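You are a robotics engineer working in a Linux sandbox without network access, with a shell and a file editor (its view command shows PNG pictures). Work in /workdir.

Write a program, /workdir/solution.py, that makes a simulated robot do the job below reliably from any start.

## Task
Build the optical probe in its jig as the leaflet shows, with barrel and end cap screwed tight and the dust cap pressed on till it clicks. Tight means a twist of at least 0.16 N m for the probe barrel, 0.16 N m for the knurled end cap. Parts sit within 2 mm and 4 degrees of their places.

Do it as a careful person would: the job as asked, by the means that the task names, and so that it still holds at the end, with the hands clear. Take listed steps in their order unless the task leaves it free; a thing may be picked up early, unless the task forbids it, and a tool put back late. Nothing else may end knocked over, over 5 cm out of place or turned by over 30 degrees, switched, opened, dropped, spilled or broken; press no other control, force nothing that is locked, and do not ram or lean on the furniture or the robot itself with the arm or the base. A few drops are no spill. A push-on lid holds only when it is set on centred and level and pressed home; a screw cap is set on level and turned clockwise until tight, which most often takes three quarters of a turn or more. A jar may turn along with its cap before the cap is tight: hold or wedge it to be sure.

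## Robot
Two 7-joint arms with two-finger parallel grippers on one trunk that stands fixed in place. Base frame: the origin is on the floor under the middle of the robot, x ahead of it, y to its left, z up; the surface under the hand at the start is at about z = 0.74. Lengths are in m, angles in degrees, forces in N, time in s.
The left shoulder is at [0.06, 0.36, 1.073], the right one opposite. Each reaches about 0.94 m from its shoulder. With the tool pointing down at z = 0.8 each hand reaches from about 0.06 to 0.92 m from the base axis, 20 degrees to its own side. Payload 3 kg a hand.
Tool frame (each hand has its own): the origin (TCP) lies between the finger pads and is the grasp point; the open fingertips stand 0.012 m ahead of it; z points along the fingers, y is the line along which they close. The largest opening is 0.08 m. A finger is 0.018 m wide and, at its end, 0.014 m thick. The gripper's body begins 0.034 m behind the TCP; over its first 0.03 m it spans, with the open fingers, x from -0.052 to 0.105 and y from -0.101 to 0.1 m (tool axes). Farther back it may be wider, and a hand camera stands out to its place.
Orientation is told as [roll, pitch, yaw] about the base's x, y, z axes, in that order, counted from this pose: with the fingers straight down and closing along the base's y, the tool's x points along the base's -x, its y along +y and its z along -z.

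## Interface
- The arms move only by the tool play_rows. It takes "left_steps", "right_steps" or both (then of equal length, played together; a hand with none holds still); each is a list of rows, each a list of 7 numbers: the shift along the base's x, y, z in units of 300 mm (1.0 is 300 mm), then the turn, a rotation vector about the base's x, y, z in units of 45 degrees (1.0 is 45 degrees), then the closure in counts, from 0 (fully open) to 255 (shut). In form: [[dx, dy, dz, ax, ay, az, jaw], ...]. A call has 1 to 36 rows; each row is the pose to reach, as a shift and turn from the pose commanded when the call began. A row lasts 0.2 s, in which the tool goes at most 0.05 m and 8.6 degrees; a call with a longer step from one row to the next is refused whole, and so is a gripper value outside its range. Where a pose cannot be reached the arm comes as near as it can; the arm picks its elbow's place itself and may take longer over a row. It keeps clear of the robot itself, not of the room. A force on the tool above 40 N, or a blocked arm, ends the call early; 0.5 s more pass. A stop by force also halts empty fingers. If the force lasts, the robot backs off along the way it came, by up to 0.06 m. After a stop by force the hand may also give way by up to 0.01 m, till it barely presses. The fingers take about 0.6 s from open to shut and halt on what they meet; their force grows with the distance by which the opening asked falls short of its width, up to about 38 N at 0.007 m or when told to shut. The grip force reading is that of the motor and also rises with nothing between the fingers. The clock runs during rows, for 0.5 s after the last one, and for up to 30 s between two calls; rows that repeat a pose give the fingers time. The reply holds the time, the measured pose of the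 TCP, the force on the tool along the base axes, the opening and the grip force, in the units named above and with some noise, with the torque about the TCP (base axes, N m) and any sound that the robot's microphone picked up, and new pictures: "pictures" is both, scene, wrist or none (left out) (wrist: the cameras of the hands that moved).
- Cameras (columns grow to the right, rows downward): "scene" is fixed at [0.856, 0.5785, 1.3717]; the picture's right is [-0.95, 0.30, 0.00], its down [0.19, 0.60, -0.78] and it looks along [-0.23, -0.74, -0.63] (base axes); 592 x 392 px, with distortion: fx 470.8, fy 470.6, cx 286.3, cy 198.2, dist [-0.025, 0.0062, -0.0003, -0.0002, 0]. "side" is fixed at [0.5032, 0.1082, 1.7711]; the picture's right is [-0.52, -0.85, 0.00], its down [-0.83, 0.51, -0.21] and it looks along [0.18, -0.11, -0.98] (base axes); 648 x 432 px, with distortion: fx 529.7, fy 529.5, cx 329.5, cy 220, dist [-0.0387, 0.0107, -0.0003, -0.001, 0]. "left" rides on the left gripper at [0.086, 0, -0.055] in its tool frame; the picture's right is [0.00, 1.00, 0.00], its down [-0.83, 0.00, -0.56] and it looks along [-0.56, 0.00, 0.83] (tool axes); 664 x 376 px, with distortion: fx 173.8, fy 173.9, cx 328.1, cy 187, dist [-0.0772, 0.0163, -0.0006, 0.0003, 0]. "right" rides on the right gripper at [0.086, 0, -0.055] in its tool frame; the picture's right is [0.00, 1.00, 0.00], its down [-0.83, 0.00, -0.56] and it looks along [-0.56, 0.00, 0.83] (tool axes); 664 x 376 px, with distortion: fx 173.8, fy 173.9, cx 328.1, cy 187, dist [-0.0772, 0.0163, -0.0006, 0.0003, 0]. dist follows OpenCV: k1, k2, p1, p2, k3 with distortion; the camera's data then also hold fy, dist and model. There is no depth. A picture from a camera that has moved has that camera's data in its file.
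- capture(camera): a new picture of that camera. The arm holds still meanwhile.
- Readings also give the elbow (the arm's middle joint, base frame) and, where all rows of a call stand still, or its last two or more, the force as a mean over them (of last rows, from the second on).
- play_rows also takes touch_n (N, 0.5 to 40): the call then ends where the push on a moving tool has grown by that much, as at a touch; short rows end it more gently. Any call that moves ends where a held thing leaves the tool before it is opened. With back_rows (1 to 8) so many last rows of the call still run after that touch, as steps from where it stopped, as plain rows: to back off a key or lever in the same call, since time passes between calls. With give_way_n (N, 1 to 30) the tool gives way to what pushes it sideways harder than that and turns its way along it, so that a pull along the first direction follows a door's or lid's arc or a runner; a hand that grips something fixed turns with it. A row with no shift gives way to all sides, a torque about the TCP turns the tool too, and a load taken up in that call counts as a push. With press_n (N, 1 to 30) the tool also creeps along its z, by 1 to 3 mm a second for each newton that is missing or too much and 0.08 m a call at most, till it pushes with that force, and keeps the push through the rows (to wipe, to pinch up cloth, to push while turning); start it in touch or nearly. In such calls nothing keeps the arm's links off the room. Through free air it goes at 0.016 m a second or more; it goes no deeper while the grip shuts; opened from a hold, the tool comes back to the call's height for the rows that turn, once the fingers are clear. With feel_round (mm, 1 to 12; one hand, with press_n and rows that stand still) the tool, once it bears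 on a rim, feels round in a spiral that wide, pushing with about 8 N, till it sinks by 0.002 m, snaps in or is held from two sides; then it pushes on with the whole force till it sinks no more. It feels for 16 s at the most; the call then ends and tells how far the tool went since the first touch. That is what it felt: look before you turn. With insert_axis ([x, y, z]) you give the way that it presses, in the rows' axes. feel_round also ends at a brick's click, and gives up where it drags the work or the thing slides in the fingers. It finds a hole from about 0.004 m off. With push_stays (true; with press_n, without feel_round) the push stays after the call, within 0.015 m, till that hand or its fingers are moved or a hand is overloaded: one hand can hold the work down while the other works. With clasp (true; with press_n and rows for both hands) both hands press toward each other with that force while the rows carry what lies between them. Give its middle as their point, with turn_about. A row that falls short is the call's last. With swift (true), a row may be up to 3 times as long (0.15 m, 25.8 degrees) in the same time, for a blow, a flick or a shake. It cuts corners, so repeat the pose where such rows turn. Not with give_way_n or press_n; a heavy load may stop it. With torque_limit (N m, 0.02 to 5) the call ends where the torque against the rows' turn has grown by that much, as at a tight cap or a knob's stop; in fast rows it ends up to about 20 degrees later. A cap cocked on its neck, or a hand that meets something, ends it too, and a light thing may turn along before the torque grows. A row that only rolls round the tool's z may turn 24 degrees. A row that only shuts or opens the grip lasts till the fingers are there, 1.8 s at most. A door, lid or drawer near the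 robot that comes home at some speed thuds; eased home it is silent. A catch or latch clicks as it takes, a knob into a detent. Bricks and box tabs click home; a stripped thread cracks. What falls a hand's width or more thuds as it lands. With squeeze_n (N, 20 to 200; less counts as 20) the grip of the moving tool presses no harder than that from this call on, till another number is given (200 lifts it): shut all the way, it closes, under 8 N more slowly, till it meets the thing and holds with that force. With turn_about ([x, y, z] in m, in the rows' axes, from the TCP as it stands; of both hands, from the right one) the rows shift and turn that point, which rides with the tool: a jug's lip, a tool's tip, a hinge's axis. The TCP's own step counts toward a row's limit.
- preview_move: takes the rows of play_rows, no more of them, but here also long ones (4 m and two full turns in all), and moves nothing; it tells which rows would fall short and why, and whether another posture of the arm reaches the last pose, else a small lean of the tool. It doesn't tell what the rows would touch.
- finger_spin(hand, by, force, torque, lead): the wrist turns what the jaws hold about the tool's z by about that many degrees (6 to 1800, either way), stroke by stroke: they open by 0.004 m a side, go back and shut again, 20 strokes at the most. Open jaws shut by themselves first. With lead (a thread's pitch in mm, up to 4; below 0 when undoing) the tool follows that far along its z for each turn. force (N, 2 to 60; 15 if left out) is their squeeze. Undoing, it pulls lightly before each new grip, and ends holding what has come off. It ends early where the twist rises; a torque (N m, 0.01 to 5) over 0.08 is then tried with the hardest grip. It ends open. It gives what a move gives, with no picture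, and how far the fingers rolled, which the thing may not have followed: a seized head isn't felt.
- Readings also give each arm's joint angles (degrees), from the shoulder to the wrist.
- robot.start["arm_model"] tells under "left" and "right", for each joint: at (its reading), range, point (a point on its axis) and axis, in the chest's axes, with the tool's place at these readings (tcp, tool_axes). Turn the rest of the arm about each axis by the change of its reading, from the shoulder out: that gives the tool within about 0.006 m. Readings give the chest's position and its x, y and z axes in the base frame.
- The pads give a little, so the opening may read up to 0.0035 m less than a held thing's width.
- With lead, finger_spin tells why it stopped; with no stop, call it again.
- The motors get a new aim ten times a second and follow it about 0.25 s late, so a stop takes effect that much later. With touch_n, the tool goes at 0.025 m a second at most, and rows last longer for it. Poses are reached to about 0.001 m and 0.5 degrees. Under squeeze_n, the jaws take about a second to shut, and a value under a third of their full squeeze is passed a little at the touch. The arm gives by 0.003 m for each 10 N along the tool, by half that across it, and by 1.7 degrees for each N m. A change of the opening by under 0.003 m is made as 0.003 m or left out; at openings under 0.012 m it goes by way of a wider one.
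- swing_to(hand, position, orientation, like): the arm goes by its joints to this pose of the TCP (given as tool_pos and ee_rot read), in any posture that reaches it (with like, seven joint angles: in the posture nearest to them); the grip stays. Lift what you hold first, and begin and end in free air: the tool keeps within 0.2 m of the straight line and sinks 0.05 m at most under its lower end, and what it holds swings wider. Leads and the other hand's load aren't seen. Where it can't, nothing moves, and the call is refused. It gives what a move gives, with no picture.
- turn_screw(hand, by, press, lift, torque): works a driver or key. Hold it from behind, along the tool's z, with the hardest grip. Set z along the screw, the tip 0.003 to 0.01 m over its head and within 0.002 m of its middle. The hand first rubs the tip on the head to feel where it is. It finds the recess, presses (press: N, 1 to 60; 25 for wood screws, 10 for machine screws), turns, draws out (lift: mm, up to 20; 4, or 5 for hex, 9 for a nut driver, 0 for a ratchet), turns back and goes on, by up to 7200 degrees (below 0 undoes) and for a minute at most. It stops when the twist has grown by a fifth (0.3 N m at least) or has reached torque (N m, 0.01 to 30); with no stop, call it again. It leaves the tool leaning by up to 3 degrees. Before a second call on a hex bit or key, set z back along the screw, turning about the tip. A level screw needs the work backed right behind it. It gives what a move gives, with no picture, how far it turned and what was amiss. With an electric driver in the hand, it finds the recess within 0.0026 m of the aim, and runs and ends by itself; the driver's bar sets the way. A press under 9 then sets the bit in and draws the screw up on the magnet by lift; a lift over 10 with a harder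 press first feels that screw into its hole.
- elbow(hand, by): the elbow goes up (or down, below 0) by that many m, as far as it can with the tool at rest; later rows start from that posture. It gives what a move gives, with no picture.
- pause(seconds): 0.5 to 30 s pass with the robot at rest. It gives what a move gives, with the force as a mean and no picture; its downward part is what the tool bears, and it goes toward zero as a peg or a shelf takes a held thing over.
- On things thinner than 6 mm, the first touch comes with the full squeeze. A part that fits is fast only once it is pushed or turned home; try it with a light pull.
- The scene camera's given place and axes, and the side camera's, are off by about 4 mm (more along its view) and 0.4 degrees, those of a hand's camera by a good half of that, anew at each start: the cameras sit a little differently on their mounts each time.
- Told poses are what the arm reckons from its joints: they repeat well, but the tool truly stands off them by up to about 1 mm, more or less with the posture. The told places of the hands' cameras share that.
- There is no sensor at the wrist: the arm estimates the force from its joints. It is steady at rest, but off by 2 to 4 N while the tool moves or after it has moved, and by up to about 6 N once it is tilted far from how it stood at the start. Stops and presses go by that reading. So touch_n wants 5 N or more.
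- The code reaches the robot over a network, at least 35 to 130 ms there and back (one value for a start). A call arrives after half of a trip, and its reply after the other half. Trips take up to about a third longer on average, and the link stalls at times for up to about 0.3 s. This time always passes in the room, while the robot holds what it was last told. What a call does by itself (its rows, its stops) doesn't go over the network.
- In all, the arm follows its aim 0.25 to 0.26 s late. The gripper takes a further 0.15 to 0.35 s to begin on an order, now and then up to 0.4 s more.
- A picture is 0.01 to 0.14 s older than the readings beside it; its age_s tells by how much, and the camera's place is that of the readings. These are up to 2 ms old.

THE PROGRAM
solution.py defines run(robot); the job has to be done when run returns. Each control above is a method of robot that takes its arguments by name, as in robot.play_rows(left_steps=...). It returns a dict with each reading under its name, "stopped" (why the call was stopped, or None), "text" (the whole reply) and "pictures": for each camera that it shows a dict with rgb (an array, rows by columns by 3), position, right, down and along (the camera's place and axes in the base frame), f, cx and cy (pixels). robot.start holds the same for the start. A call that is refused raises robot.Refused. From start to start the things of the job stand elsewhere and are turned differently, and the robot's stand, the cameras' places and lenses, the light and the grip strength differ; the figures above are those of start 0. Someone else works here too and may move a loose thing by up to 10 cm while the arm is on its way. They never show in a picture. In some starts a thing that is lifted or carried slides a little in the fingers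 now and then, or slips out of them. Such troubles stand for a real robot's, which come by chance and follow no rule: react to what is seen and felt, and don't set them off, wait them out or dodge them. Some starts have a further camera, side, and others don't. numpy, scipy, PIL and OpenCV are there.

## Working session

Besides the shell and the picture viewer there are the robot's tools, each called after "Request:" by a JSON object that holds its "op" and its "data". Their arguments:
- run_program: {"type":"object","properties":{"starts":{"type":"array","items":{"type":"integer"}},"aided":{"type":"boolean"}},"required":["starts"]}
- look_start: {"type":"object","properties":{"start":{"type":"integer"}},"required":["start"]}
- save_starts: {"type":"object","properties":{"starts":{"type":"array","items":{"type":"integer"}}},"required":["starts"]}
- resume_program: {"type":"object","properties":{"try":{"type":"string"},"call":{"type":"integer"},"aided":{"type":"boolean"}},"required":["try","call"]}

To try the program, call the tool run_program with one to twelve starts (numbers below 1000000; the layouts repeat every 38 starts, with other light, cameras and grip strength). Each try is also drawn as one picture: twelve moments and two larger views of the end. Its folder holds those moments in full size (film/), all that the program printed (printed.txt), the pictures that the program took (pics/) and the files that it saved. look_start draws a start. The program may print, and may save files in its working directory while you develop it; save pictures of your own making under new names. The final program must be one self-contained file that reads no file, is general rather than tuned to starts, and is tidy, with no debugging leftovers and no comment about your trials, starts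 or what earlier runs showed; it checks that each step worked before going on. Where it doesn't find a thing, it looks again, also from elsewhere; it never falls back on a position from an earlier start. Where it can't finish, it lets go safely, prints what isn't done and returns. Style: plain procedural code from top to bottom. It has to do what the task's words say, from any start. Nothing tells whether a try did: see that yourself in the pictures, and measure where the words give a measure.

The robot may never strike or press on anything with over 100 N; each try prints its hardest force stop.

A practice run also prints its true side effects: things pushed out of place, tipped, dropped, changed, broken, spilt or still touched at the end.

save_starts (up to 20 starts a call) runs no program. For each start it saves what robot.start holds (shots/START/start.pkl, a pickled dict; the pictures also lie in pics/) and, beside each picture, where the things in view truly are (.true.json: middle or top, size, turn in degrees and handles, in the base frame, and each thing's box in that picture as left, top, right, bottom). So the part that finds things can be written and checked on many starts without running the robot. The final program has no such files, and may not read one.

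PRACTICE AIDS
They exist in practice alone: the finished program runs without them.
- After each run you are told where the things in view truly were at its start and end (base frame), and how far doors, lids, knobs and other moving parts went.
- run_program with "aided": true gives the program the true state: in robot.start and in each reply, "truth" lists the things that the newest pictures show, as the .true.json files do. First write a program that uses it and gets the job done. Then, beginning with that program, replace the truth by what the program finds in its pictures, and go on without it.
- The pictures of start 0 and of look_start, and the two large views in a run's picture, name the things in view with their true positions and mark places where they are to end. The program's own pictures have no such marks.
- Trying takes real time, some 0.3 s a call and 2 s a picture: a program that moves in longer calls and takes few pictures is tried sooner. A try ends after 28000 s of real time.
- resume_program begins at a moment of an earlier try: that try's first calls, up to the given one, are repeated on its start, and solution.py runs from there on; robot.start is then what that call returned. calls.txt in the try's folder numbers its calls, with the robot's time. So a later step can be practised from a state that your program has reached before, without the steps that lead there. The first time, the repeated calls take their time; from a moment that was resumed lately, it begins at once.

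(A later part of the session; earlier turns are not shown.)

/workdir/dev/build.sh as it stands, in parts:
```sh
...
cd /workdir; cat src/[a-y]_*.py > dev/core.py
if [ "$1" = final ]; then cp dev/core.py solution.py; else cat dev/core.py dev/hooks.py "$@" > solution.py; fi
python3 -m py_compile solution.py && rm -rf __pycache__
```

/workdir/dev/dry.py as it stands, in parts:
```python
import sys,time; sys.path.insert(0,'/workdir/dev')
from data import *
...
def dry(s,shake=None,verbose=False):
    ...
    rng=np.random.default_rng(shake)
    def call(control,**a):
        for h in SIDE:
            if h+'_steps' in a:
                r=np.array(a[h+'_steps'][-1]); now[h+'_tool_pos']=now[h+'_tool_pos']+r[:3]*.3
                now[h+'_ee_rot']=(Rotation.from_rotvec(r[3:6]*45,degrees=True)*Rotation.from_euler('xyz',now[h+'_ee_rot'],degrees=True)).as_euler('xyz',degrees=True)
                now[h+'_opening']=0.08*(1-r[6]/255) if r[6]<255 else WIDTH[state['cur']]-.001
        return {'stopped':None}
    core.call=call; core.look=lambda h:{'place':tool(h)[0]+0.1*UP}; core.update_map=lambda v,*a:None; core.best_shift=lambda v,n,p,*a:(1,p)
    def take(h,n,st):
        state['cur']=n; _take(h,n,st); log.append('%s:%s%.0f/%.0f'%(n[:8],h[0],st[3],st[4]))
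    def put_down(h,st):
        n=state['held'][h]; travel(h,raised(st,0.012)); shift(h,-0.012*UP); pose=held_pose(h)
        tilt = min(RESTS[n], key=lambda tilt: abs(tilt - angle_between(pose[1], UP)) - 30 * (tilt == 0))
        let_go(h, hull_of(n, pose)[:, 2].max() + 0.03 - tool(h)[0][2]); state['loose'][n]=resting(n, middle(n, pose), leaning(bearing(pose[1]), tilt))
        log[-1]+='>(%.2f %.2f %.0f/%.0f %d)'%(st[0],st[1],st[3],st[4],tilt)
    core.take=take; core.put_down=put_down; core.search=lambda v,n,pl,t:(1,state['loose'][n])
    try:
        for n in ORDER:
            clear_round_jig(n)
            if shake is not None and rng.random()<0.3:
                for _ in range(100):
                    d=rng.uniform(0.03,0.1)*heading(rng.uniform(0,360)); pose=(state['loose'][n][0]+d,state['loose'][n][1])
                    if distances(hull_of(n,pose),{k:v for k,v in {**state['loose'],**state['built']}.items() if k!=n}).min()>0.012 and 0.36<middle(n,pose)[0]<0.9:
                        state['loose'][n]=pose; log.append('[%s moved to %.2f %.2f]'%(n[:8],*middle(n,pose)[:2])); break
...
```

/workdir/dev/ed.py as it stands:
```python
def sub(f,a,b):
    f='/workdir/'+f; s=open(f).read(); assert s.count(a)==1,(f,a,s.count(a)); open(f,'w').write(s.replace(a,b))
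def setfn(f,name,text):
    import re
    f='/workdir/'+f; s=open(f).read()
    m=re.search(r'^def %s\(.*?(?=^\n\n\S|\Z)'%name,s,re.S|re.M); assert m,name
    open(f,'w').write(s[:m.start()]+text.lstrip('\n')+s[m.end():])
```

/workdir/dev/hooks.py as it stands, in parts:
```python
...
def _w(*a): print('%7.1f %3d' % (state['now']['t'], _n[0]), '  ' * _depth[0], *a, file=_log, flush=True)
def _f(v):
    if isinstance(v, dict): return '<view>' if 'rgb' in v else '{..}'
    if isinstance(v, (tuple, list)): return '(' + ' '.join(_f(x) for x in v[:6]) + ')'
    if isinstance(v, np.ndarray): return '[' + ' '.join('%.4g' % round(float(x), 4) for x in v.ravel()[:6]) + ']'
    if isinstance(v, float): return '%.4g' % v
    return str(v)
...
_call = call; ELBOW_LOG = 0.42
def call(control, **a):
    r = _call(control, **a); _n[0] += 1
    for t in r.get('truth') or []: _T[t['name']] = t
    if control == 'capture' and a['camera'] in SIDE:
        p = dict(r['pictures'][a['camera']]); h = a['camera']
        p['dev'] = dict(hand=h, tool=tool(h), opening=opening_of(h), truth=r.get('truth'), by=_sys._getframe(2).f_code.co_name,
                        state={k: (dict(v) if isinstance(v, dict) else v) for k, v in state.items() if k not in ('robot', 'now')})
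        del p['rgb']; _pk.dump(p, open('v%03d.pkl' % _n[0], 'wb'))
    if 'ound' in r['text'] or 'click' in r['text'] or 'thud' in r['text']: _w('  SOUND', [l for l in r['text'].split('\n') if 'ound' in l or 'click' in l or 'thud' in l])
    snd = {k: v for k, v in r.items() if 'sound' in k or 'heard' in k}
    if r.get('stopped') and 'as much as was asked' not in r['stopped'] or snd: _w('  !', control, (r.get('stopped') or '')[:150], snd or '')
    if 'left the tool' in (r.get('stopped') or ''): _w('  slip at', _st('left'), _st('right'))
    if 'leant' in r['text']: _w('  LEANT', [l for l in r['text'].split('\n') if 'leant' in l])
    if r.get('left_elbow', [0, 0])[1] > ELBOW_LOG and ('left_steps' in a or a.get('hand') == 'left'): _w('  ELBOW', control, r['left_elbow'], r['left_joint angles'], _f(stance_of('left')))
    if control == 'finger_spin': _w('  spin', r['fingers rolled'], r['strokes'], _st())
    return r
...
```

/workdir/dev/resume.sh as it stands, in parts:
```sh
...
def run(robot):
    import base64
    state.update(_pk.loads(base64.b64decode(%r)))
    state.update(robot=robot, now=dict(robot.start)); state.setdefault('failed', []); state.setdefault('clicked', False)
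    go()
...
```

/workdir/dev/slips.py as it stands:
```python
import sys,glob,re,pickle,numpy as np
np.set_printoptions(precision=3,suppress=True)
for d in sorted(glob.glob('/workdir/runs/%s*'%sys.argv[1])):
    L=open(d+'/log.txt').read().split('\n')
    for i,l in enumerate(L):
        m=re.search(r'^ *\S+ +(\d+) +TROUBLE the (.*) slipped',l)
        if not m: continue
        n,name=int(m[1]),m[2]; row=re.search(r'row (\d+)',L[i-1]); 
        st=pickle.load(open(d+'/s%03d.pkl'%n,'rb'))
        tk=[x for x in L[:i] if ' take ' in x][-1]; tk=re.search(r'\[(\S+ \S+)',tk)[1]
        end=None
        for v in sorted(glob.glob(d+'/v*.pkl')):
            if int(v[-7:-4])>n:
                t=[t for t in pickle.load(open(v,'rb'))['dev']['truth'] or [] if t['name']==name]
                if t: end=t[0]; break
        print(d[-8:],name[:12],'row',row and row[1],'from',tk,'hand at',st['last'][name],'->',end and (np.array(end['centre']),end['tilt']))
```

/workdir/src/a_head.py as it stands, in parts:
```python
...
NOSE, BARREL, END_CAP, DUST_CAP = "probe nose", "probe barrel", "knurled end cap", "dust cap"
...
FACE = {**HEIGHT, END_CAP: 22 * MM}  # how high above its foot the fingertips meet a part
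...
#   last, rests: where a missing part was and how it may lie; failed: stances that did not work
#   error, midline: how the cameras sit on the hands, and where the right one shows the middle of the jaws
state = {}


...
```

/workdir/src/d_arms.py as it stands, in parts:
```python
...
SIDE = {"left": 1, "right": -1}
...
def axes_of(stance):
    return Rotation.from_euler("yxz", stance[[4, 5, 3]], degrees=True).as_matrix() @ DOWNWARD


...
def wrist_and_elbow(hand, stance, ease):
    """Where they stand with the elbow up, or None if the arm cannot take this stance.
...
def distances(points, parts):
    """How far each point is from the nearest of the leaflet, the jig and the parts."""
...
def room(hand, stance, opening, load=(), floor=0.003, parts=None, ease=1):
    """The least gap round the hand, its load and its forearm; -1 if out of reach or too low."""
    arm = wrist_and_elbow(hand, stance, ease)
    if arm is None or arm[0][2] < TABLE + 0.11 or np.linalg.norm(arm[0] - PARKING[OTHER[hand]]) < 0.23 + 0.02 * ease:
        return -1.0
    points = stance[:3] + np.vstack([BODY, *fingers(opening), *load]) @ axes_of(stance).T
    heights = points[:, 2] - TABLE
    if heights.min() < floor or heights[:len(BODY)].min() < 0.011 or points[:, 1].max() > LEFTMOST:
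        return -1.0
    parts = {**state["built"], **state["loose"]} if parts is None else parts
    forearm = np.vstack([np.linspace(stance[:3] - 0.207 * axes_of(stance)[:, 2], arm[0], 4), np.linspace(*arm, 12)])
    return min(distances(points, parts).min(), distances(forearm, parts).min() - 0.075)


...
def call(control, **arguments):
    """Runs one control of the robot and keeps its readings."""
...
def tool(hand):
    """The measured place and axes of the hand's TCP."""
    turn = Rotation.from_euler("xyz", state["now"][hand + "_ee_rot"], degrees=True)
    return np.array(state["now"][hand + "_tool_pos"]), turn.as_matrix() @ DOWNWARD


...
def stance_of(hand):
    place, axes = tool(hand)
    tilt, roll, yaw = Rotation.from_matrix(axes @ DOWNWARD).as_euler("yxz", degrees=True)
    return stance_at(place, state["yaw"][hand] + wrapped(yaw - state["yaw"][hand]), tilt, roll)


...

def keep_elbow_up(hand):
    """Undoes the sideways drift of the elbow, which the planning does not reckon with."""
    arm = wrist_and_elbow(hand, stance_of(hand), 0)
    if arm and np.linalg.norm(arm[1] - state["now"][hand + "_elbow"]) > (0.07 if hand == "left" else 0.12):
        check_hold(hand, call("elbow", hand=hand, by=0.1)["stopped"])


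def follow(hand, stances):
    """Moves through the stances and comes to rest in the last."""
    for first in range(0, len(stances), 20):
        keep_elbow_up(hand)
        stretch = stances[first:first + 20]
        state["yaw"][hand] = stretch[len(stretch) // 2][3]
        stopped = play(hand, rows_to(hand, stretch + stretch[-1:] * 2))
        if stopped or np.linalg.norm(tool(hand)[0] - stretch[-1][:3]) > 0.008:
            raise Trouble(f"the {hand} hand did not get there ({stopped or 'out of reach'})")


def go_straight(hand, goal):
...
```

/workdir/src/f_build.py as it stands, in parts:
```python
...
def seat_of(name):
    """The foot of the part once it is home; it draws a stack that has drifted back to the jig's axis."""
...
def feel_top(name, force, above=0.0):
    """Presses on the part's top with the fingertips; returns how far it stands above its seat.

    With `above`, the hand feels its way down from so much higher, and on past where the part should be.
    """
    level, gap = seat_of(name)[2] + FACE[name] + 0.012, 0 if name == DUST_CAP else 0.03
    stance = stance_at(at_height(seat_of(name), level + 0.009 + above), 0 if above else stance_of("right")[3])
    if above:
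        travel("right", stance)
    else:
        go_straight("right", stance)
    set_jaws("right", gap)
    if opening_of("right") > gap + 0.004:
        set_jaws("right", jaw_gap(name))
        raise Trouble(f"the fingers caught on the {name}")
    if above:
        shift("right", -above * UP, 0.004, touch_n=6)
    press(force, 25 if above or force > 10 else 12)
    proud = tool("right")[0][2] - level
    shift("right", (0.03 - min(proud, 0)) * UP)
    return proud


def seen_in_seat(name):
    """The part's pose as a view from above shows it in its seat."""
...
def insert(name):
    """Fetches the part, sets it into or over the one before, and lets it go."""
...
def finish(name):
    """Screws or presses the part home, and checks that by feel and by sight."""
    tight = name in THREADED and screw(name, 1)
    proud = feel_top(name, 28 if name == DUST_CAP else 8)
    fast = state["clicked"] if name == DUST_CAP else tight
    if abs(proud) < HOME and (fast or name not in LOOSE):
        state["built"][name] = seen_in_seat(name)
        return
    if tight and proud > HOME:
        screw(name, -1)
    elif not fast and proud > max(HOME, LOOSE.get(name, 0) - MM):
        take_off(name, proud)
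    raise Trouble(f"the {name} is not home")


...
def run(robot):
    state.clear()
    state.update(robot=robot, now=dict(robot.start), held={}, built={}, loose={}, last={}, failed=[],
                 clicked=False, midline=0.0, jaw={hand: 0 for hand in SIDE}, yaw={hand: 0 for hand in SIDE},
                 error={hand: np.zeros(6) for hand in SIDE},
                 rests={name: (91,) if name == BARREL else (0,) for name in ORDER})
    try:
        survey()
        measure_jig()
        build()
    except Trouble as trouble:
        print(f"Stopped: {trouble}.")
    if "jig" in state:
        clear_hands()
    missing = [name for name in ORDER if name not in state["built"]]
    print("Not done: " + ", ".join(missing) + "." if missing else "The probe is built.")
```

```bash
cd /workdir && python3 - <<'E'
import sys; sys.path.insert(0,'dev')
from ed import *
sub('src/d_arms.py','''    forearm = np.vstack([np.linspace(stance[:3] - 0.207 * axes_of(stance)[:, 2], arm[0], 4), np.linspace(*arm, 12)])
    return min(distances(points, parts).min(), distances(forearm, parts).min() - 0.075)
''','''    along = axes_of(stance)[:, 2]
    knuckle = stance[:3] - 0.207 * along
    housing = arm[0] + np.cross(knuckle - arm[0], along)  # it stands out to the left of the wrist
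    links = distances(np.vstack([housing, np.linspace(knuckle, arm[0], 4), np.linspace(*arm, 12)]), parts)
    return min(distances(points, parts).min(), links[0] - 0.055, links[1:].min() - 0.075)
''')
sub('src/d_arms.py','''> (0.07 if hand == "left" else 0.12):''','''> 0.06:''')
sub('src/d_arms.py','''        keep_elbow_up(hand)
        stretch =''','''        stretch =''')
sub('src/d_arms.py','''({stopped or 'out of reach'})")
''','''({stopped or 'out of reach'})")
        keep_elbow_up(hand)
''')
sub('src/f_build.py','''seat_of(name)[2] + FACE[name] + 0.012, 0 if''','''seat_of(name)[2] + FACE[name] + 0.012 + state["sag"], 0 if''')
sub('src/f_build.py','''        state["built"][name] = seen_in_seat(name)
''','''        state["built"][name] = seen_in_seat(name)
        if name == NOSE:
            state["sag"] += proud
''')
sub('src/f_build.py','''clicked=False, midline=0.0, jaw={hand: 0 for hand in SIDE}, yaw={hand: 0 for hand in SIDE},
                 error={hand: np.zeros(6) for hand in SIDE},''','''clicked=False, midline=0.0, sag=0.0, error={hand: np.zeros(6) for hand in SIDE},
                 jaw={hand: 0 for hand in SIDE}, yaw={hand: 0 for hand in SIDE},''')
sub('src/a_head.py','''middle of the jaws
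''','''middle of the jaws
#   sag: how much lower the right hand stands over the jig than it reads
''')
sub('dev/hooks.py','''    r = _call(control, **a); _n[0] += 1
''','''    if control == 'elbow': _h = a['hand']; _e0 = np.array(state['now'][_h + '_elbow']); _p0 = tool(_h)[0]; _t0 = state['now']['t']
    r = _call(control, **a); _n[0] += 1
    if control == 'elbow':
        _m = wrist_and_elbow(_h, stance_of(_h), 0)
        _w('  elb', _h, '%.3f %.3f' % tuple(np.linalg.norm(e - _m[1]) for e in (_e0, r[_h + '_elbow'])) if _m else '-', 'tool %.1f mm %.1f s' % (1000 * np.linalg.norm(tool(_h)[0] - _p0), r['t'] - _t0), _f(stance_of(_h)))
''')
sub('dev/hooks.py',"state.setdefault","state.setdefault") if 0 else None
E
sed -i "s/state.setdefault('clicked', False)/state.setdefault('clicked', False); state.setdefault('sag', 0.0)/" dev/resume.sh
python3 - <<'E'
import sys; sys.path.insert(0,'/workdir/dev')
from ed import *
sub('/workdir/dev/dry.py',"""    def call(control,**a):
""","""    def call(control,**a):
        if control=='swing_to': now['left_tool_pos']=np.array(a['position']); now['left_ee_rot']=np.zeros(3)
""")
E
awk 'length>120{print FILENAME": "FNR}' src/*.py; dev/build.sh; cat dev/dryall.sh
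```

```text
#!/bin/bash
cd /workdir; export OMP_NUM_THREADS=1 OPENBLAS_NUM_THREADS=1
python3 dev/dry.py $(seq -s, 0 2 37) $1 2>&1 | uniq > /tmp/a.txt & python3 dev/dry.py $(seq -s, 1 2 37) $1 2>&1 | uniq > /tmp/b.txt; wait
cat /tmp/a.txt /tmp/b.txt | sed 's/probe //g' > /tmp/dry.txt; grep -c . /tmp/dry.txt; grep -E "FAIL|Error" /tmp/dry.txt | cut -c1-400; grep -v "^[0-9]" /tmp/dry.txt | sort | uniq -cTraceback (most recent call last):
  File "<stdin>", line 3, in <module>
  File "/workdir/dev/ed.py", line 2, in sub
    f='/workdir/'+f; s=open(f).read(); assert s.count(a)==1,(f,a,s.count(a)); open(f,'w').write(s.replace(a,b))
                       ~~~~^^^
FileNotFoundError: [Errno 2] No such file or directory: '/workdir//workdir/dev/dry.py'
```

```bash
cd /workdir && python3 - <<'E'
import sys; sys.path.insert(0,'/workdir/dev')
from ed import *
sub('dev/dry.py',"""    def call(control,**a):
""","""    def call(control,**a):
        if control=='swing_to': now['left_tool_pos']=np.array(a['position']); now['left_ee_rot']=np.zeros(3)
""")
sub('dev/dry.py',"core.search=lambda v,n,pl,t:(1,state['loose'][n])","core.how_it_lies=lambda v,n,pl:state['loose'][n]")
E
cp /tmp/dry.txt /tmp/dry_old.txt; time dev/dryall.sh; grep -o '>' /tmp/dry.txt | wc -l
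```

```text
38
141
real	4m11.927s
user	8m10.900s
sys	0m0.321s
```

Request:
{"op": "run_program", "data": {"starts": [528,531,532,533,534,535,536,537,538,539,546,548], "aided": true}}

```text
start 528: the program ran to its end; ended at 884 s after 404 calls; force stops 0; side effects: none; picture: runs/050_start528/film.png
truly, at the start (base frame, m): probe nose middle [0.689, -0.235, 0.764], turned 10.0 degrees; blue lens cell middle [0.613, -0.211, 0.751], turned 34.0 degrees; spacer tube middle [0.533, 0.031, 0.753], turned 24.0 degrees; red aperture stop middle [0.537, -0.328, 0.749], turned -156.0 degrees; green lens cell middle [0.67, 0.213, 0.75], turned 132.0 degrees; black baffle ring middle [0.504, -0.131, 0.749], turned 79.0 degrees; purple filter cell middle [0.476, 0.247, 0.749], turned 90.0 degrees; pressure ring middle [0.7, -0.343, 0.749], turned 132.0 degrees; probe barrel middle [0.675, 0.097, 0.765], turned -96.0 degrees; knurled end cap middle [0.447, -0.038, 0.757], turned 92.0 degrees; dust cap middle [0.729, -0.112, 0.75], turned 83.0 degrees; probe leaflet middle [0.912, -0.067, 0.873], turned -92.0 degrees
truly, at the end (base frame, m): probe nose middle [0.61, -0.1, 0.776], turned 31.0 degrees; blue lens cell middle [0.61, -0.1, 0.806], turned 76.0 degrees; spacer tube middle [0.61, -0.1, 0.824], turned 31.0 degrees; green lens cell middle [0.61, -0.1, 0.853], turned 166.0 degrees; black baffle ring middle [0.61, -0.1, 0.867], turned 78.0 degrees; purple filter cell middle [0.61, -0.1, 0.879], turned 98.0 degrees; pressure ring middle [0.61, -0.1, 0.892], turned 135.0 degrees; probe barrel middle [0.61, -0.1, 0.85], turned 140.0 degrees; knurled end cap middle [0.61, -0.1, 0.919], turned 99.0 degrees; dust cap middle [0.61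, -0.1, 0.934], turned 93.0 degrees
The probe is built.

start 531: the program ran to its end; ended at 1189 s after 545 calls; force stops 1, the hardest at 40 N; side effects: none; picture: runs/050_start531/film.png
truly, at the start (base frame, m): probe nose middle [0.845, 0.083, 0.764], turned 95.0 degrees; blue lens cell middle [0.754, -0.176, 0.751], turned 108.0 degrees; spacer tube middle [0.55, -0.288, 0.753], turned -23.0 degrees; red aperture stop middle [0.572, -0.462, 0.749], turned 61.0 degrees; green lens cell middle [0.616, 0.103, 0.75], turned -19.0 degrees; black baffle ring middle [0.787, -0.514, 0.749], turned 16.0 degrees; purple filter cell middle [0.718, -0.076, 0.749], turned 101.0 degrees; pressure ring middle [0.78, -0.285, 0.749], turned 14.0 degrees; probe barrel middle [0.5, -0.091, 0.765], turned 113.0 degrees; knurled end cap middle [0.469, -0.276, 0.757], turned 54.0 degrees; dust cap middle [0.577, 0.012, 0.75], turned -163.0 degrees
truly, at the end (base frame, m): probe nose middle [0.66, -0.2, 0.776], turned -30.0 degrees; blue lens cell middle [0.66, -0.2, 0.806], turned 137.0 degrees; spacer tube middle [0.66, -0.2, 0.824], turned -15.0 degrees; red aperture stop middle [0.66, -0.201, 0.84], turned 58.0 degrees; green lens cell middle [0.66, -0.2, 0.853], turned 5.0 degrees; black baffle ring middle [0.66, -0.201, 0.867], turned 21.0 degrees; purple filter cell middle [0.66, -0.2, 0.879], turned 93.0 degrees; pressure ring middle [0.66, -0.2, 0.892], turned 8.0 degrees; probe barrel middle [0.66, -0.2, 0.85], turned -3.0 degrees; knurled end cap middle [0.66, -0.2, 0.919], turned 56.0 degrees; dust cap middle [0.66, -0.2, 0.934], turned -167.0 degrees
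While mounting the probe nose: the probe nose slipped out of the fingers.
While mounting the probe nose: the probe nose slipped out of the fingers.
While mounting the black baffle ring: the black baffle ring slipped out of the fingers.
While mounting the probe barrel: the probe barrel slipped out of the fingers.
While mounting the probe barrel: the probe barrel slipped out of the fingers.
The probe is built.

start 532: the program ran to its end; ended at 1014 s after 473 calls; force stops 0; side effects: none; picture: runs/050_start532/film.png
truly, at the start (base frame, m): probe nose middle [0.626, 0.003, 0.764], turned 94.0 degrees; blue lens cell middle [0.827, -0.381, 0.751], turned 55.0 degrees; spacer tube middle [0.816, -0.105, 0.753], turned -174.0 degrees; red aperture stop middle [0.713, -0.355, 0.749], turned -59.0 degrees; green lens cell middle [0.509, -0.051, 0.75], turned 134.0 degrees; black baffle ring middle [0.767, -0.23, 0.749], turned -65.0 degrees; purple filter cell middle [0.74, 0.138, 0.749], turned -39.0 degrees; pressure ring middle [0.533, -0.205, 0.749], turned 61.0 degrees; probe barrel middle [0.755, -0.005, 0.765], turned -48.0 degrees; knurled end cap middle [0.698, -0.495, 0.757], turned 1.0 degrees; dust cap middle [0.575, -0.272, 0.75], turned 178.0 degrees
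truly, at the end (base frame, m): probe nose middle [0.71, -0.1, 0.776], turned 91.0 degrees; blue lens cell middle [0.711, -0.1, 0.806], turned 56.0 degrees; spacer tube middle [0.711, -0.1, 0.824], turned 167.0 degrees; red aperture stop middle [0.711, -0.1, 0.84], turned -59.0 degrees; green lens cell middle [0.711, -0.1, 0.853], turned 136.0 degrees; black baffle ring middle [0.711, -0.1, 0.867], turned -72.0 degrees; purple filter cell middle [0.711, -0.1, 0.879], turned -28.0 degrees; pressure ring middle [0.711, -0.1, 0.892], turned 59.0 degrees; probe barrel middle [0.71, -0.1, 0.85], turned 26.0 degrees; knurled end cap middle [0.71, -0.1, 0.919], turned -11.0 degrees; dust cap middle [0.71, -0.1, 0.934], turned -177.0 degrees
While mounting the probe barrel: the probe barrel slipped out of the fingers.
While mounting the knurled end cap: the knurled end cap slipped out of the fingers.
The probe is built.

start 533: the program ran to its end; ended at 878 s after 421 calls; force stops 0; side effects: none; picture: runs/050_start533/film.png
truly, at the start (base frame, m): probe nose middle [0.559, 0.139, 0.764], turned -132.0 degrees; blue lens cell middle [0.504, -0.147, 0.751], turned -53.0 degrees; spacer tube middle [0.649, 0.04, 0.753], turned 88.0 degrees; red aperture stop middle [0.699, -0.189, 0.749], turned -96.0 degrees; green lens cell middle [0.713, -0.006, 0.75], turned -7.0 degrees; black baffle ring middle [0.487, -0.388, 0.749], turned 68.0 degrees; purple filter cell middle [0.413, -0.135, 0.749], turned 162.0 degrees; pressure ring middle [0.694, -0.317, 0.749], turned 83.0 degrees; probe barrel middle [0.811, 0.173, 0.765], turned 149.0 degrees; knurled end cap middle [0.532, -0.312, 0.757], turned 85.0 degrees; dust cap middle [0.706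, -0.124, 0.75], turned -132.0 degrees; probe leaflet middle [0.899, -0.143, 0.873], turned -85.0 degrees
truly, at the end (base frame, m): probe nose middle [0.61, -0.1, 0.776], turned -149.0 degrees; blue lens cell middle [0.61, -0.1, 0.806], turned -47.0 degrees; spacer tube middle [0.61, -0.1, 0.824], turned 84.0 degrees; red aperture stop middle [0.611, -0.1, 0.84], turned -95.0 degrees; green lens cell middle [0.61, -0.1, 0.853], turned -23.0 degrees; black baffle ring middle [0.61, -0.1, 0.867], turned 74.0 degrees; purple filter cell middle [0.61, -0.1, 0.879], turned 170.0 degrees; pressure ring middle [0.61, -0.1, 0.892], turned 80.0 degrees; probe barrel middle [0.61, -0.1, 0.85], turned 68.0 degrees; knurled end cap middle [0.61, -0.1, 0.919], turned 81.0 degrees; dust cap middle [0.61, -0.1, 0.934], turned -123.0 degrees
While mounting the purple filter cell: the purple filter cell slipped out of the fingers.
The probe is built.

start 534: the program ran to its end; ended at 1022 s after 478 calls; force stops 0; side effects: none; picture: runs/050_start534/film.png
truly, at the start (base frame, m): probe nose middle [0.435, -0.245, 0.764], turned -156.0 degrees; blue lens cell middle [0.488, -0.407, 0.751], turned 138.0 degrees; spacer tube middle [0.644, 0.326, 0.753], turned 101.0 degrees; red aperture stop middle [0.541, -0.124, 0.749], turned 50.0 degrees; green lens cell middle [0.629, 0.187, 0.75], turned 83.0 degrees; black baffle ring middle [0.757, -0.183, 0.749], turned -142.0 degrees; purple filter cell middle [0.579, 0.049, 0.749], turned -103.0 degrees; pressure ring middle [0.715, -0.47, 0.749], turned -19.0 degrees; probe barrel middle [0.461, 0.0, 0.765], turned -162.0 degrees; knurled end cap middle [0.662, -0.26, 0.757], turned 156.0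 degrees; dust cap middle [0.566, -0.293, 0.75], turned -170.0 degrees
truly, at the end (base frame, m): probe nose middle [0.66, -0.1, 0.776], turned -149.0 degrees; blue lens cell middle [0.66, -0.1, 0.806], turned 145.0 degrees; spacer tube middle [0.661, -0.1, 0.824], turned 107.0 degrees; red aperture stop middle [0.66, -0.1, 0.84], turned 56.0 degrees; green lens cell middle [0.66, -0.1, 0.853], turned 106.0 degrees; black baffle ring middle [0.66, -0.1, 0.867], turned -138.0 degrees; purple filter cell middle [0.661, -0.1, 0.879], turned -102.0 degrees; pressure ring middle [0.661, -0.1, 0.892], turned -21.0 degrees; probe barrel middle [0.66, -0.1, 0.85], turned 43.0 degrees; knurled end cap middle [0.66, -0.1, 0.919], turned 161.0 degrees; dust cap middle [0.66, -0.1, 0.934], turned -177.0 degrees
While mounting the purple filter cell: the purple filter cell slipped out of the fingers.
While mounting the purple filter cell: the purple filter cell slipped out of the fingers.
While mounting the probe barrel: the probe barrel slipped out of the fingers.
The probe is built.

start 535: the program ran to its end; ended at 1040 s after 457 calls; force stops 0; side effects: none; picture: runs/050_start535/film.png
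truly, at the start (base frame, m): probe nose middle [0.619, 0.273, 0.764], turned 106.0 degrees; blue lens cell middle [0.817, -0.118, 0.751], turned 128.0 degrees; spacer tube middle [0.79, 0.154, 0.753], turned 81.0 degrees; red aperture stop middle [0.735, -0.211, 0.749], turned 69.0 degrees; green lens cell middle [0.828, 0.311, 0.75], turned 104.0 degrees; black baffle ring middle [0.794, -0.414, 0.749], turned 112.0 degrees; purple filter cell middle [0.667, 0.062, 0.749], turned 135.0 degrees; pressure ring middle [0.731, -0.483, 0.749], turned 32.0 degrees; probe barrel middle [0.776, 0.021, 0.765], turned -44.0 degrees; knurled end cap middle [0.526, -0.108, 0.757], turned 148.0 degrees; dust cap middle [0.678, -0.26, 0.75], turned 37.0 degrees
truly, at the end (base frame, m): probe nose middle [0.71, -0.1, 0.776], turned 91.0 degrees; blue lens cell middle [0.71, -0.101, 0.806], turned 127.0 degrees; spacer tube middle [0.71, -0.101, 0.824], turned 137.0 degrees; red aperture stop middle [0.71, -0.101, 0.84], turned 118.0 degrees; green lens cell middle [0.71, -0.101, 0.853], turned 118.0 degrees; black baffle ring middle [0.71, -0.101, 0.867], turned 118.0 degrees; purple filter cell middle [0.71, -0.101, 0.879], turned 134.0 degrees; pressure ring middle [0.71, -0.1, 0.892], turned 28.0 degrees; probe barrel middle [0.71, -0.1, 0.85], turned -60.0 degrees; knurled end cap middle [0.71, -0.1, 0.919], turned 151.0 degrees; dust cap middle [0.71, -0.1, 0.934], turned 43.0 degrees
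The probe is built.

start 536: the program ran to its end; ended at 924 s after 415 calls; force stops 0; side effects: none; picture: runs/050_start536/film.png
truly, at the start (base frame, m): probe nose middle [0.406, -0.058, 0.764], turned -148.0 degrees; blue lens cell middle [0.669, -0.25, 0.751], turned -19.0 degrees; spacer tube middle [0.474, 0.116, 0.753], turned -42.0 degrees; red aperture stop middle [0.678, -0.08, 0.749], turned -168.0 degrees; green lens cell middle [0.609, 0.183, 0.75], turned -141.0 degrees; black baffle ring middle [0.634, -0.35, 0.749], turned -102.0 degrees; purple filter cell middle [0.496, 0.267, 0.749], turned -38.0 degrees; pressure ring middle [0.761, -0.135, 0.749], turned -131.0 degrees; probe barrel middle [0.519, -0.076, 0.765], turned -111.0 degrees; knurled end cap middle [0.489, -0.267, 0.757], turned -161.0 degrees; dust cap middle [0.851, -0.306, 0.75], turned 140.0 degrees; probe leaflet middle [0.921, -0.042, 0.873], turned -91.0 degrees
truly, at the end (base frame, m): probe nose middle [0.61, -0.1, 0.776], turned -150.0 degrees; blue lens cell middle [0.61, -0.1, 0.806], turned -14.0 degrees; spacer tube middle [0.61, -0.1, 0.824], turned -47.0 degrees; red aperture stop middle [0.61, -0.1, 0.84], turned 165.0 degrees; green lens cell middle [0.61, -0.1, 0.853], turned -138.0 degrees; black baffle ring middle [0.61, -0.1, 0.867], turned -105.0 degrees; purple filter cell middle [0.61, -0.1, 0.879], turned -42.0 degrees; pressure ring middle [0.61, -0.1, 0.892], turned -135.0 degrees; probe barrel middle [0.61, -0.1, 0.85], turned 37.0 degrees; knurled end cap middle [0.61, -0.1, 0.919], turned -153.0 degrees; dust cap middle [0.61, -0.1, 0.934], turned 150.0 degrees
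While mounting the spacer tube: the spacer tube is no longer where it was.
The probe is built.

start 537: the program ran to its end; ended at 956 s after 453 calls; force stops 0; side effects: none; picture: runs/050_start537/film.png
truly, at the start (base frame, m): probe nose middle [0.762, -0.193, 0.764], turned -114.0 degrees; blue lens cell middle [0.541, -0.175, 0.751], turned -26.0 degrees; spacer tube middle [0.644, 0.013, 0.753], turned -132.0 degrees; red aperture stop middle [0.764, -0.328, 0.749], turned 120.0 degrees; green lens cell middle [0.595, 0.24, 0.75], turned 42.0 degrees; black baffle ring middle [0.447, -0.203, 0.749], turned -37.0 degrees; purple filter cell middle [0.804, -0.038, 0.749], turned 125.0 degrees; pressure ring middle [0.483, -0.069, 0.749], turned 141.0 degrees; probe barrel middle [0.817, 0.186, 0.765], turned 104.0 degrees; knurled end cap middle [0.681, -0.408, 0.757], turned 77.0 degrees; dust cap middle [0.681, 0.123, 0.75], turned -37.0 degrees; probe leaflet middle [0.977, -0.13, 0.873], turned -90.0 degrees
truly, at the end (base frame, m): probe nose middle [0.66, -0.15, 0.776], turned -90.0 degrees; blue lens cell middle [0.661, -0.15, 0.806], turned -31.0 degrees; spacer tube middle [0.66, -0.15, 0.824], turned -133.0 degrees; red aperture stop middle [0.66, -0.149, 0.84], turned 118.0 degrees; black baffle ring middle [0.66, -0.15, 0.867], turned -34.0 degrees; purple filter cell middle [0.66, -0.15, 0.879], turned 116.0 degrees; pressure ring middle [0.66, -0.15, 0.892], turned 134.0 degrees; probe barrel middle [0.66, -0.15, 0.85], turned 61.0 degrees; knurled end cap middle [0.66, -0.15, 0.919], turned 82.0 degrees; dust cap middle [0.66, -0.15, 0.934], turned -23.0 degrees
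While mounting the black baffle ring: the black baffle ring is no longer where it was.
The probe is built.

start 538: the program ran to its end; ended at 923 s after 419 calls; force stops 0; side effects: none; picture: runs/050_start538/film.png
truly, at the start (base frame, m): probe nose middle [0.599, -0.12, 0.764], turned 110.0 degrees; blue lens cell middle [0.799, 0.059, 0.751], turned 56.0 degrees; spacer tube middle [0.706, 0.071, 0.753], turned 20.0 degrees; red aperture stop middle [0.869, -0.194, 0.749], turned 130.0 degrees; green lens cell middle [0.711, 0.223, 0.75], turned -154.0 degrees; black baffle ring middle [0.827, -0.448, 0.749], turned 34.0 degrees; purple filter cell middle [0.582, 0.129, 0.749], turned 173.0 degrees; pressure ring middle [0.642, -0.009, 0.749], turned 69.0 degrees; probe barrel middle [0.829, 0.191, 0.765], turned 128.0 degrees; knurled end cap middle [0.729, -0.374, 0.757], turned -9.0 degrees; dust cap middle [0.587, -0.311, 0.75], turned -65.0 degrees
truly, at the end (base frame, m): probe nose middle [0.76, -0.1, 0.776], turned 90.0 degrees; blue lens cell middle [0.761, -0.1, 0.806], turned 53.0 degrees; spacer tube middle [0.76, -0.101, 0.824], turned 18.0 degrees; red aperture stop middle [0.76, -0.101, 0.84], turned 138.0 degrees; green lens cell middle [0.76, -0.101, 0.853], turned -152.0 degrees; black baffle ring middle [0.76, -0.101, 0.867], turned 48.0 degrees; purple filter cell middle [0.76, -0.101, 0.879], turned 178.0 degrees; pressure ring middle [0.76, -0.1, 0.892], turned 74.0 degrees; probe barrel middle [0.76, -0.1, 0.85], turned 57.0 degrees; knurled end cap middle [0.76, -0.1, 0.919], turned -7.0 degrees; dust cap middle [0.76, -0.1, 0.934], turned -70.0 degrees
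The probe is built.

start 539: the program ran to its end; ended at 1337 s after 606 calls; force stops 0; side effects: none; picture: runs/050_start539/film.png
truly, at the start (base frame, m): probe nose middle [0.484, -0.047, 0.764], turned 158.0 degrees; blue lens cell middle [0.798, -0.359, 0.751], turned -105.0 degrees; spacer tube middle [0.469, 0.194, 0.753], turned -52.0 degrees; red aperture stop middle [0.577, -0.426, 0.749], turned 148.0 degrees; green lens cell middle [0.712, 0.017, 0.75], turned 158.0 degrees; black baffle ring middle [0.729, -0.177, 0.749], turned -94.0 degrees; purple filter cell middle [0.544, 0.036, 0.749], turned -179.0 degrees; pressure ring middle [0.472, -0.219, 0.749], turned -109.0 degrees; probe barrel middle [0.701, 0.207, 0.765], turned 17.0 degrees; knurled end cap middle [0.724, -0.101, 0.757], turned -4.0 degrees; dust cap middle [0.561, -0.222, 0.75], turned 32.0 degrees; probe leaflet middle [0.882, -0.077, 0.873], turned -91.0 degrees
truly, at the end (base frame, m): probe nose middle [0.61, -0.1, 0.776], turned 150.0 degrees; blue lens cell middle [0.611, -0.1, 0.806], turned -150.0 degrees; spacer tube middle [0.611, -0.1, 0.824], turned -45.0 degrees; red aperture stop middle [0.611, -0.1, 0.84], turned 157.0 degrees; green lens cell middle [0.61, -0.1, 0.853], turned -4.0 degrees; black baffle ring middle [0.61, -0.1, 0.867], turned -74.0 degrees; purple filter cell middle [0.611, -0.1, 0.879], turned -171.0 degrees; pressure ring middle [0.611, -0.1, 0.892], turned -111.0 degrees; probe barrel middle [0.61, -0.1, 0.85], turned 107.0 degrees; knurled end cap middle [0.61, -0.1, 0.919], turned 8.0 degrees; dust cap middle [0.61, -0.1, 0.934], turned 13.0 degrees
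While mounting the probe nose: the knurled end cap slipped out of the fingers.
While mounting the green lens cell: the green lens cell slipped out of the fingers.
While mounting the green lens cell: the green lens cell slipped out of the fingers.
While mounting the green lens cell: the green lens cell slipped out of the fingers.
While mounting the probe barrel: the probe barrel slipped out of the fingers.
While mounting the probe barrel: the probe barrel slipped out of the fingers.
The probe is built.

start 546: the program ran to its end; ended at 981 s after 456 calls; force stops 0; side effects: none; picture: runs/050_start546/film.png
truly, at the start (base frame, m): probe nose middle [0.796, 0.195, 0.764], turned -131.0 degrees; blue lens cell middle [0.713, -0.218, 0.751], turned -91.0 degrees; spacer tube middle [0.588, 0.022, 0.753], turned -145.0 degrees; red aperture stop middle [0.847, -0.289, 0.749], turned -114.0 degrees; green lens cell middle [0.78, 0.002, 0.75], turned 18.0 degrees; black baffle ring middle [0.886, -0.446, 0.749], turned -81.0 degrees; purple filter cell middle [0.653, -0.132, 0.749], turned 89.0 degrees; pressure ring middle [0.577, -0.329, 0.749], turned 16.0 degrees; probe barrel middle [0.863, -0.144, 0.765], turned 103.0 degrees; knurled end cap middle [0.648, -0.454, 0.757], turned -77.0 degrees; dust cap middle [0.64, -0.348, 0.75], turned 40.0 degrees
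truly, at the end (base frame, m): probe nose middle [0.76, -0.1, 0.776], turned -150.0 degrees; blue lens cell middle [0.76, -0.1, 0.806], turned -102.0 degrees; spacer tube middle [0.76, -0.1, 0.824], turned -150.0 degrees; red aperture stop middle [0.76, -0.1, 0.84], turned -134.0 degrees; green lens cell middle [0.76, -0.1, 0.853], turned 19.0 degrees; black baffle ring middle [0.76, -0.1, 0.867], turned 47.0 degrees; purple filter cell middle [0.76, -0.1, 0.879], turned 100.0 degrees; pressure ring middle [0.76, -0.1, 0.892], turned -31.0 degrees; probe barrel middle [0.76, -0.1, 0.85], turned -60.0 degrees; knurled end cap middle [0.76, -0.1, 0.919], turned -83.0 degrees; dust cap middle [0.76, -0.1, 0.934], turned 39.0 degrees
The probe is built.

start 548: the program ran to its end; ended at 824 s after 382 calls; force stops 0; side effects: none; picture: runs/050_start548/film.png
truly, at the start (base frame, m): probe nose middle [0.498, 0.112, 0.764], turned 93.0 degrees; blue lens cell middle [0.688, 0.104, 0.751], turned 5.0 degrees; spacer tube middle [0.747, 0.001, 0.753], turned 103.0 degrees; red aperture stop middle [0.724, -0.196, 0.749], turned 80.0 degrees; green lens cell middle [0.62, -0.214, 0.75], turned -11.0 degrees; black baffle ring middle [0.647, -0.362, 0.749], turned 9.0 degrees; purple filter cell middle [0.58, 0.031, 0.749], turned 13.0 degrees; pressure ring middle [0.482, -0.466, 0.749], turned 71.0 degrees; probe barrel middle [0.477, 0.214, 0.765], turned -11.0 degrees; knurled end cap middle [0.721, -0.305, 0.757], turned -13.0 degrees; dust cap middle [0.747, -0.106, 0.75], turned 16.0 degrees
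truly, at the end (base frame, m): probe nose middle [0.61, -0.1, 0.776], turned 91.0 degrees; blue lens cell middle [0.61, -0.1, 0.806], turned 0.0 degrees; spacer tube middle [0.61, -0.101, 0.824], turned 108.0 degrees; red aperture stop middle [0.61, -0.1, 0.84], turned 83.0 degrees; green lens cell middle [0.61, -0.1, 0.853], turned -53.0 degrees; black baffle ring middle [0.61, -0.1, 0.867], turned 10.0 degrees; purple filter cell middle [0.61, -0.1, 0.879], turned 38.0 degrees; pressure ring middle [0.61, -0.1, 0.892], turned 71.0 degrees; probe barrel middle [0.61, -0.1, 0.85], turned -27.0 degrees; knurled end cap middle [0.61, -0.1, 0.919], turned -14.0 degrees; dust cap middle [0.61, -0.1, 0.934], turned 11.0 degrees
The probe is built.
```

```bash
cd /workdir; grep -E "LEANT|ELBOW|NO ROUTE" runs/050_*/log.txt | cut -c1-200; grep -c " elb " runs/050_*/log.txt | tr '\n' ' '; grep -h " elb " runs/050_*/log.txt | awk '{print $4,$5,$6,$8,$10}' | python3 -c "
import sys,numpy as np
R=[l.split() for l in sys.stdin]
for h in ('left','right'):
  a=np.array([r[1:] for r in R if r[0]==h and len(r)==5 and r[1]!='-'],float); print(h,len(a),'pct 50/90/100'); print(np.percentile(a,[50,90,100],axis=0).round(3))"; grep -n -B12 -A14 "40 N\|force on" runs/050_start531/log.txt | cut -c1-210 | head -70
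```

```text
runs/050_start531/log.txt:  182.3  86            ELBOW play_rows [0.288, 0.463, 1.2828] [-40.2, 40.7, 56.3, 126.8, 7.3, 38.7, -110.0] [0.541 0.1329 0.8487 -115.6 -38.8 -0.1559]
runs/050_start532/log.txt:  610.6 354            ELBOW play_rows [0.3381, 0.4961, 1.1778] [-39.7, 63.8, 62.1, 104.0, 20.4, 59.6, -116.5] [0.6039 0.071 0.9104 -115.4 -73.4 0.0286]
runs/050_start537/log.txt:  543.3 319            ELBOW play_rows [0.315, 0.444, 1.2599] [-33.3, 46.2, 57.5, 114.8, -16.7, 21.9, -53.3] [0.6639 0.0776 0.9101 -77.14 -34.2 0.0827]
runs/050_start528/log.txt:3 runs/050_start531/log.txt:9 runs/050_start532/log.txt:4 runs/050_start533/log.txt:2 runs/050_start534/log.txt:3 runs/050_start535/log.txt:6 runs/050_start536/log.txt:4 runs/050_start537/log.txt:6 runs/050_start538/log.txt:5 runs/050_start539/log.txt:14 runs/050_start546/log.txt:3 runs/050_start548/log.txt:4 left 16 pct 50/90/100
[[0.084 0.044 0.6   1.3  ]
 [0.172 0.066 0.95  1.9  ]
 [0.202 0.071 1.3   1.9  ]]
right 47 pct 50/90/100
[[0.076 0.045 0.4   1.1  ]
 [0.121 0.068 0.8   1.54 ]
 [0.267 0.174 1.5   1.9  ]]
17-  116.9  56        -> ([0.5385 0.0712 0.74] [0 0 1]) truth err [-1.5  1.2  0.5] tilt 0/0
18-  116.9  56      take right probe nose [0.5385 0.0712 0.779 -2.975 0 0]
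19-  128.2  64        -> None grasp ([0.0003 -0 0.0397] [-0.0035 0 -1]) o=0.0486
20-  128.2  64    key_in
21-  128.2  64      hex_yaw
22-  129.8  65          ! play_rows stopped in row 6 (right hand): the held thing left the tool; the commanded pose is now the measured one 
23-  129.8  65          slip at [0.3295 0.38 1.329 0.0998 -0.1 -0.1] F[0.8, 0.6, 0.5] o=0.0664 [0.5484 0.0477 0.8531 -2.9 -0.1 -0.2] F[-0.1, 0.2, 0.2] o=0.0175
24-  129.8  65        TROUBLE the probe nose slipped out of the fingers
25-  129.8  65  make_safe
26-  129.8  65  review_stack probe nose
27-  129.8  65    feel_top probe nose 8 0.05
28-  136.7  68      press 8 25
29:  139.4  69          ! play_rows stopped in row 11 (right hand): the force on the tool passed its limit at 40 N (the readings are from after the stop); the commanded pose is now the m 
30:  139.4  69        -> stopped in row 11 (right hand): the force on the tool passed its limit at 40 N (the readings are from after the stop); the commanded pose is now the measured one [0.6585 -0.1989 0.7885 
31-  140.6  70      -> -0.0245 
32-  140.6  70    -> False 
33-  140.6  70  insert probe nose
34-  140.6  70    fetch probe nose
35-  140.6  70      locate probe nose
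36-  140.6  70        hunt probe nose ()
37-  151.7  74        -> ([0.5792 0.2006 0.7559] [0.8472 -0.3922 0.3584]) truth err [-2.1  2.   1.7] tilt 69/69 az 102
38-  151.7  74      move_aside probe nose ([0.5792 0.2006 0.7559] [0.8472 -0.3922 0.3584])
39-  151.7  74        take left probe nose [0.6131 0.1849 0.7742 -24.84 30 0]
40-  173.6  84          -> None grasp ([0.0229 0 0.0344] [-0.6293 0 -0.7771]) o=0.0486
41-  173.6  84        put_down left [0.5416 0.1334 0.7892 -115.6 -39 0]
42-  182.3  86            ELBOW play_rows [0.288, 0.463, 1.2828] [-40.2, 40.7, 56.3, 126.8, 7.3, 38.7, -110.0] [0.541 0.1329 0.8487 -115.6 -38.8 -0.1559]
43-  184.2  87            elb left 0.164 0.013 tool 0.7 mm 1.9 s [0.541 0.1322 0.8487 -115.6 -38.8 -0.1559]
44-  185.1  88            ! play_rows stopped in row 3 (left hand): the held thing left the tool; the commanded pose is now the measured one 
```

```bash
cd /workdir && grep -hE "LEANT|ELBOW" runs/04[2-7]_*/log.txt | cut -c1-170 | head -14; grep -B3 -A3 ELBOW runs/050_start532/log.txt | cut -c1-170;  grep -h " elb " runs/050_*/log.txt | awk '$5>0.12{print}' | cut -c10-150; grep -h -A1 "feel_top.* 0.05" runs/050_*/log.txt | wc -l; python3 dev/slips.py 050 2>&1 | tail -25 | cut -c1-200
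```

```text
  110.2   1    ELBOW elbow [0.2088, 0.2069, 1.3201] [0.5401 0.0699 0.8191 -1.3 -19.9 0]
  111.7   2    ELBOW play_rows [0.1429, 0.3082, 1.3849] [0.5 0.1282 0.915 -0.8281 -16.3 -0.096]
  113.3   3    ELBOW play_rows [0.06, 0.42, 1.394] [0.4609 0.1866 1.01 -0.9346 -12.6 0.2928]
  114.1   4    ELBOW elbow [0.06, 0.42, 1.394] [0.461 0.1866 1.01 -0.9346 -12.6 0.2928]
  115.5   5    LEANT ['the left forearm leant on something, up to 24 N']
  115.5   5    ELBOW play_rows [-0.012, 0.4911, 1.3629] [0.4244 0.2406 1.103 -0.732 -9.2 -0.1974]
  111.5   1    ELBOW play_rows [0.059, 0.4192, 1.3941] [50.5, -21.3, -26.8, 151.7, -23.8, 38.3, 41.3] [0.4607 0.1864 1.011 -0.6784 -12.5 0.0976]
  113.9   2    ELBOW swing_to [-0.1039, 0.3419, 1.3549] [-5.7, -45.0, 0.7, 119.5, 0.6, 105.5, -5.1] [0.3303 0.3799 1.33 0 0 -0.1]
  118.1   3    ELBOW play_rows [0.2261, 0.2789, 1.342] [14.2, 20.8, 27.3, 130.9, -18.4, 31.9, 15.7] [0.4495 0.0001 0.8496 -40.1 0.1 0.2]
  120.1   4    ELBOW play_rows [0.032, 0.3249, 1.3959] [6.7, -17.2, 27.7, 146.6, 10.5, 49.1, -1.1] [0.4118 0.1188 1 -27.5 -0.1 0]
  122.3   5    ELBOW swing_to [-0.104, 0.3481, 1.355] [-4.1, -44.8, -0.2, 119.3, 0.0, 105.7, -4.4] [0.3304 0.3807 1.33 -0.0993 0.2 -0.2]
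  126.1   6    ELBOW play_rows [0.1841, 0.368, 1.3749] [-17.0, 8.0, 19.8, 148.8, -7.3, 23.8, 69.3] [0.4994 0.3294 0.8497 59.9 -0.2 0.1]
  127.9   7    ELBOW play_rows [0.0171, 0.324, 1.3951] [-14.5, -23.0, 17.1, 153.5, 8.4, 49.0, 37.6] [0.4474 0.3453 0.997 41.8 -0.1 0.2]
  130.0   8    ELBOW swing_to [-0.1051, 0.3428, 1.3539] [-5.6, -45.2, 0.7, 119.6, 0.6, 105.4, -4.8] [0.3298 0.3798 1.33 0.0998 -0.1 -0.1]
  599.3 351          -> None grasp ([0.1042 0 0.0186] [-0.988 -0 -0.1547]) o=0.0479
  599.3 351        put_down left [0.599 0.0682 0.8478 -118.2 -76 0]
  605.7 353            elb left 0.071 0.053 tool 0.4 mm 1.1 s [0.7083 0.1183 0.911 -61.79 -21.4 0.2793]
  610.6 354            ELBOW play_rows [0.3381, 0.4961, 1.1778] [-39.7, 63.8, 62.1, 104.0, 20.4, 59.6, -116.5] [0.6039 0.071 0.9104 -115.4 -73.4 0.0286]
  612.5 355            elb left 0.202 0.036 tool 0.6 mm 1.9 s [0.6037 0.0707 0.9109 -115.8 -73.4 -0.0857]
  622.6 360      locate probe barrel
  632.3 364        -> ([0.5927 0.0587 0.74] [0 0 1]) truth err [-1.3  1.7  0.5] tilt 0/0
87            elb left 0.164 0.013 tool 0.7 mm 1.9 s [0.541 0.1322 0.8487 -115.6 -38.8 -0.1559]
16            elb right 0.137 0.072 tool 1.1 mm 1.5 s [0.3908 0.2336 0.8182 82.2 -25 0]
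55            elb left 0.202 0.036 tool 0.6 mm 1.9 s [0.6037 0.0707 0.9109 -115.8 -73.4 -0.0857]
49            elb right 0.267 0.174 tool 0.9 mm 1.5 s [0.5199 0.1498 0.9102 125.8 -64.6 -0.0429]
51            elb right 0.154 0.022 tool 0.3 mm 1.9 s [0.5117 0.1586 0.9066 139.1 -70.9 -0.1963]
08            elb left 0.166 0.024 tool 0.6 mm 1.9 s [0.4212 -0.1398 0.9054 -144.2 -50.8 0.1896]
20            elb left 0.179 0.046 tool 0.3 mm 1.9 s [0.6637 0.0776 0.9099 -77.58 -33.9 0.332]
08            elb left 0.124 0.037 tool 0.6 mm 1.6 s [0.6754 0.0891 0.9118 -55.85 -27.5 0.0887]
87            elb right 0.132 0.051 tool 0.6 mm 1.6 s [0.4892 0.0737 0.7861 105.2 -20 0.1879]
80            elb right 0.124 0.055 tool 0.5 mm 1.3 s [0.4857 0.1857 0.9053 142.8 -61 0.3394]
56
start531 probe nose row None from 0.5385 0.0712 hand at [0.548 0.048 0.853] -> (array([0.602, 0.189, 0.763]), 69)
start531 probe nose row None from 0.6131 0.1849 hand at [0.542 0.133 0.836] -> (array([0.396, 0.247, 0.763]), 72)
start531 black baffle row None from 0.7855 -0.513 hand at [ 0.735 -0.387  0.903] -> (array([ 0.743, -0.411,  0.749]), 0)
start531 probe barrel row None from 0.4781 -0.0462 hand at [ 0.478 -0.046  0.983] -> (array([0.49 , 0.058, 0.765]), 91)
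start531 probe barrel row None from 0.4779 0.1028 hand at [0.478 0.103 0.916] -> (array([0.481, 0.105, 0.799]), 0)
start532 probe barrel row None from 0.6236 0.0292 hand at [0.613 0.021 0.911] -> (array([0.729, 0.171, 0.765]), 91)
start532 knurled end  row None from 0.6974 -0.4935 hand at [ 0.703 -0.328  0.953] -> (array([ 0.701, -0.36 ,  0.757]), 0)
start533 purple filte row None from 0.4122 -0.1337 hand at [ 0.413 -0.134  0.845] -> (array([ 0.418, -0.154,  0.749]), 0)
start534 purple filte row None from 0.5777 0.0476 hand at [0.582 0.038 0.916] -> (array([0.563, 0.051, 0.749]), 0)
start534 purple filte row None from 0.5619 0.0497 hand at [0.561 0.049 0.856] -> (array([0.57 , 0.055, 0.749]), 0)
start534 probe barrel row None from 0.4189 -0.0213 hand at [ 0.555 -0.067  1.026] -> (array([ 0.531, -0.059,  0.799]), 0)
start539 knurled end  row None from 0.7242 -0.1001 hand at [ 0.632 -0.286  0.832] -> (array([ 0.645, -0.255,  0.757]), 0)
start539 green lens c row None from 0.7125 0.0171 hand at [ 0.689 -0.009  0.891] -> (array([0.762, 0.032, 0.75 ]), 0)
start539 green lens c row None from 0.763 0.0331 hand at [0.57  0.101 0.831] -> (array([0.641, 0.036, 0.75 ]), 180)
start539 green lens c row None from 0.5153 0.1202 hand at [0.516 0.12  0.843] -> (array([0.489, 0.073, 0.75 ]), 180)
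start539 probe barrel row None from 0.7219 0.2138 hand at [0.573 0.107 0.847] -> (array([0.56 , 0.083, 0.799]), 0)
start539 probe barrel row None from 0.5602 0.084 hand at [0.574 0.033 1.026] -> (array([0.529, 0.158, 0.765]), 91)
```

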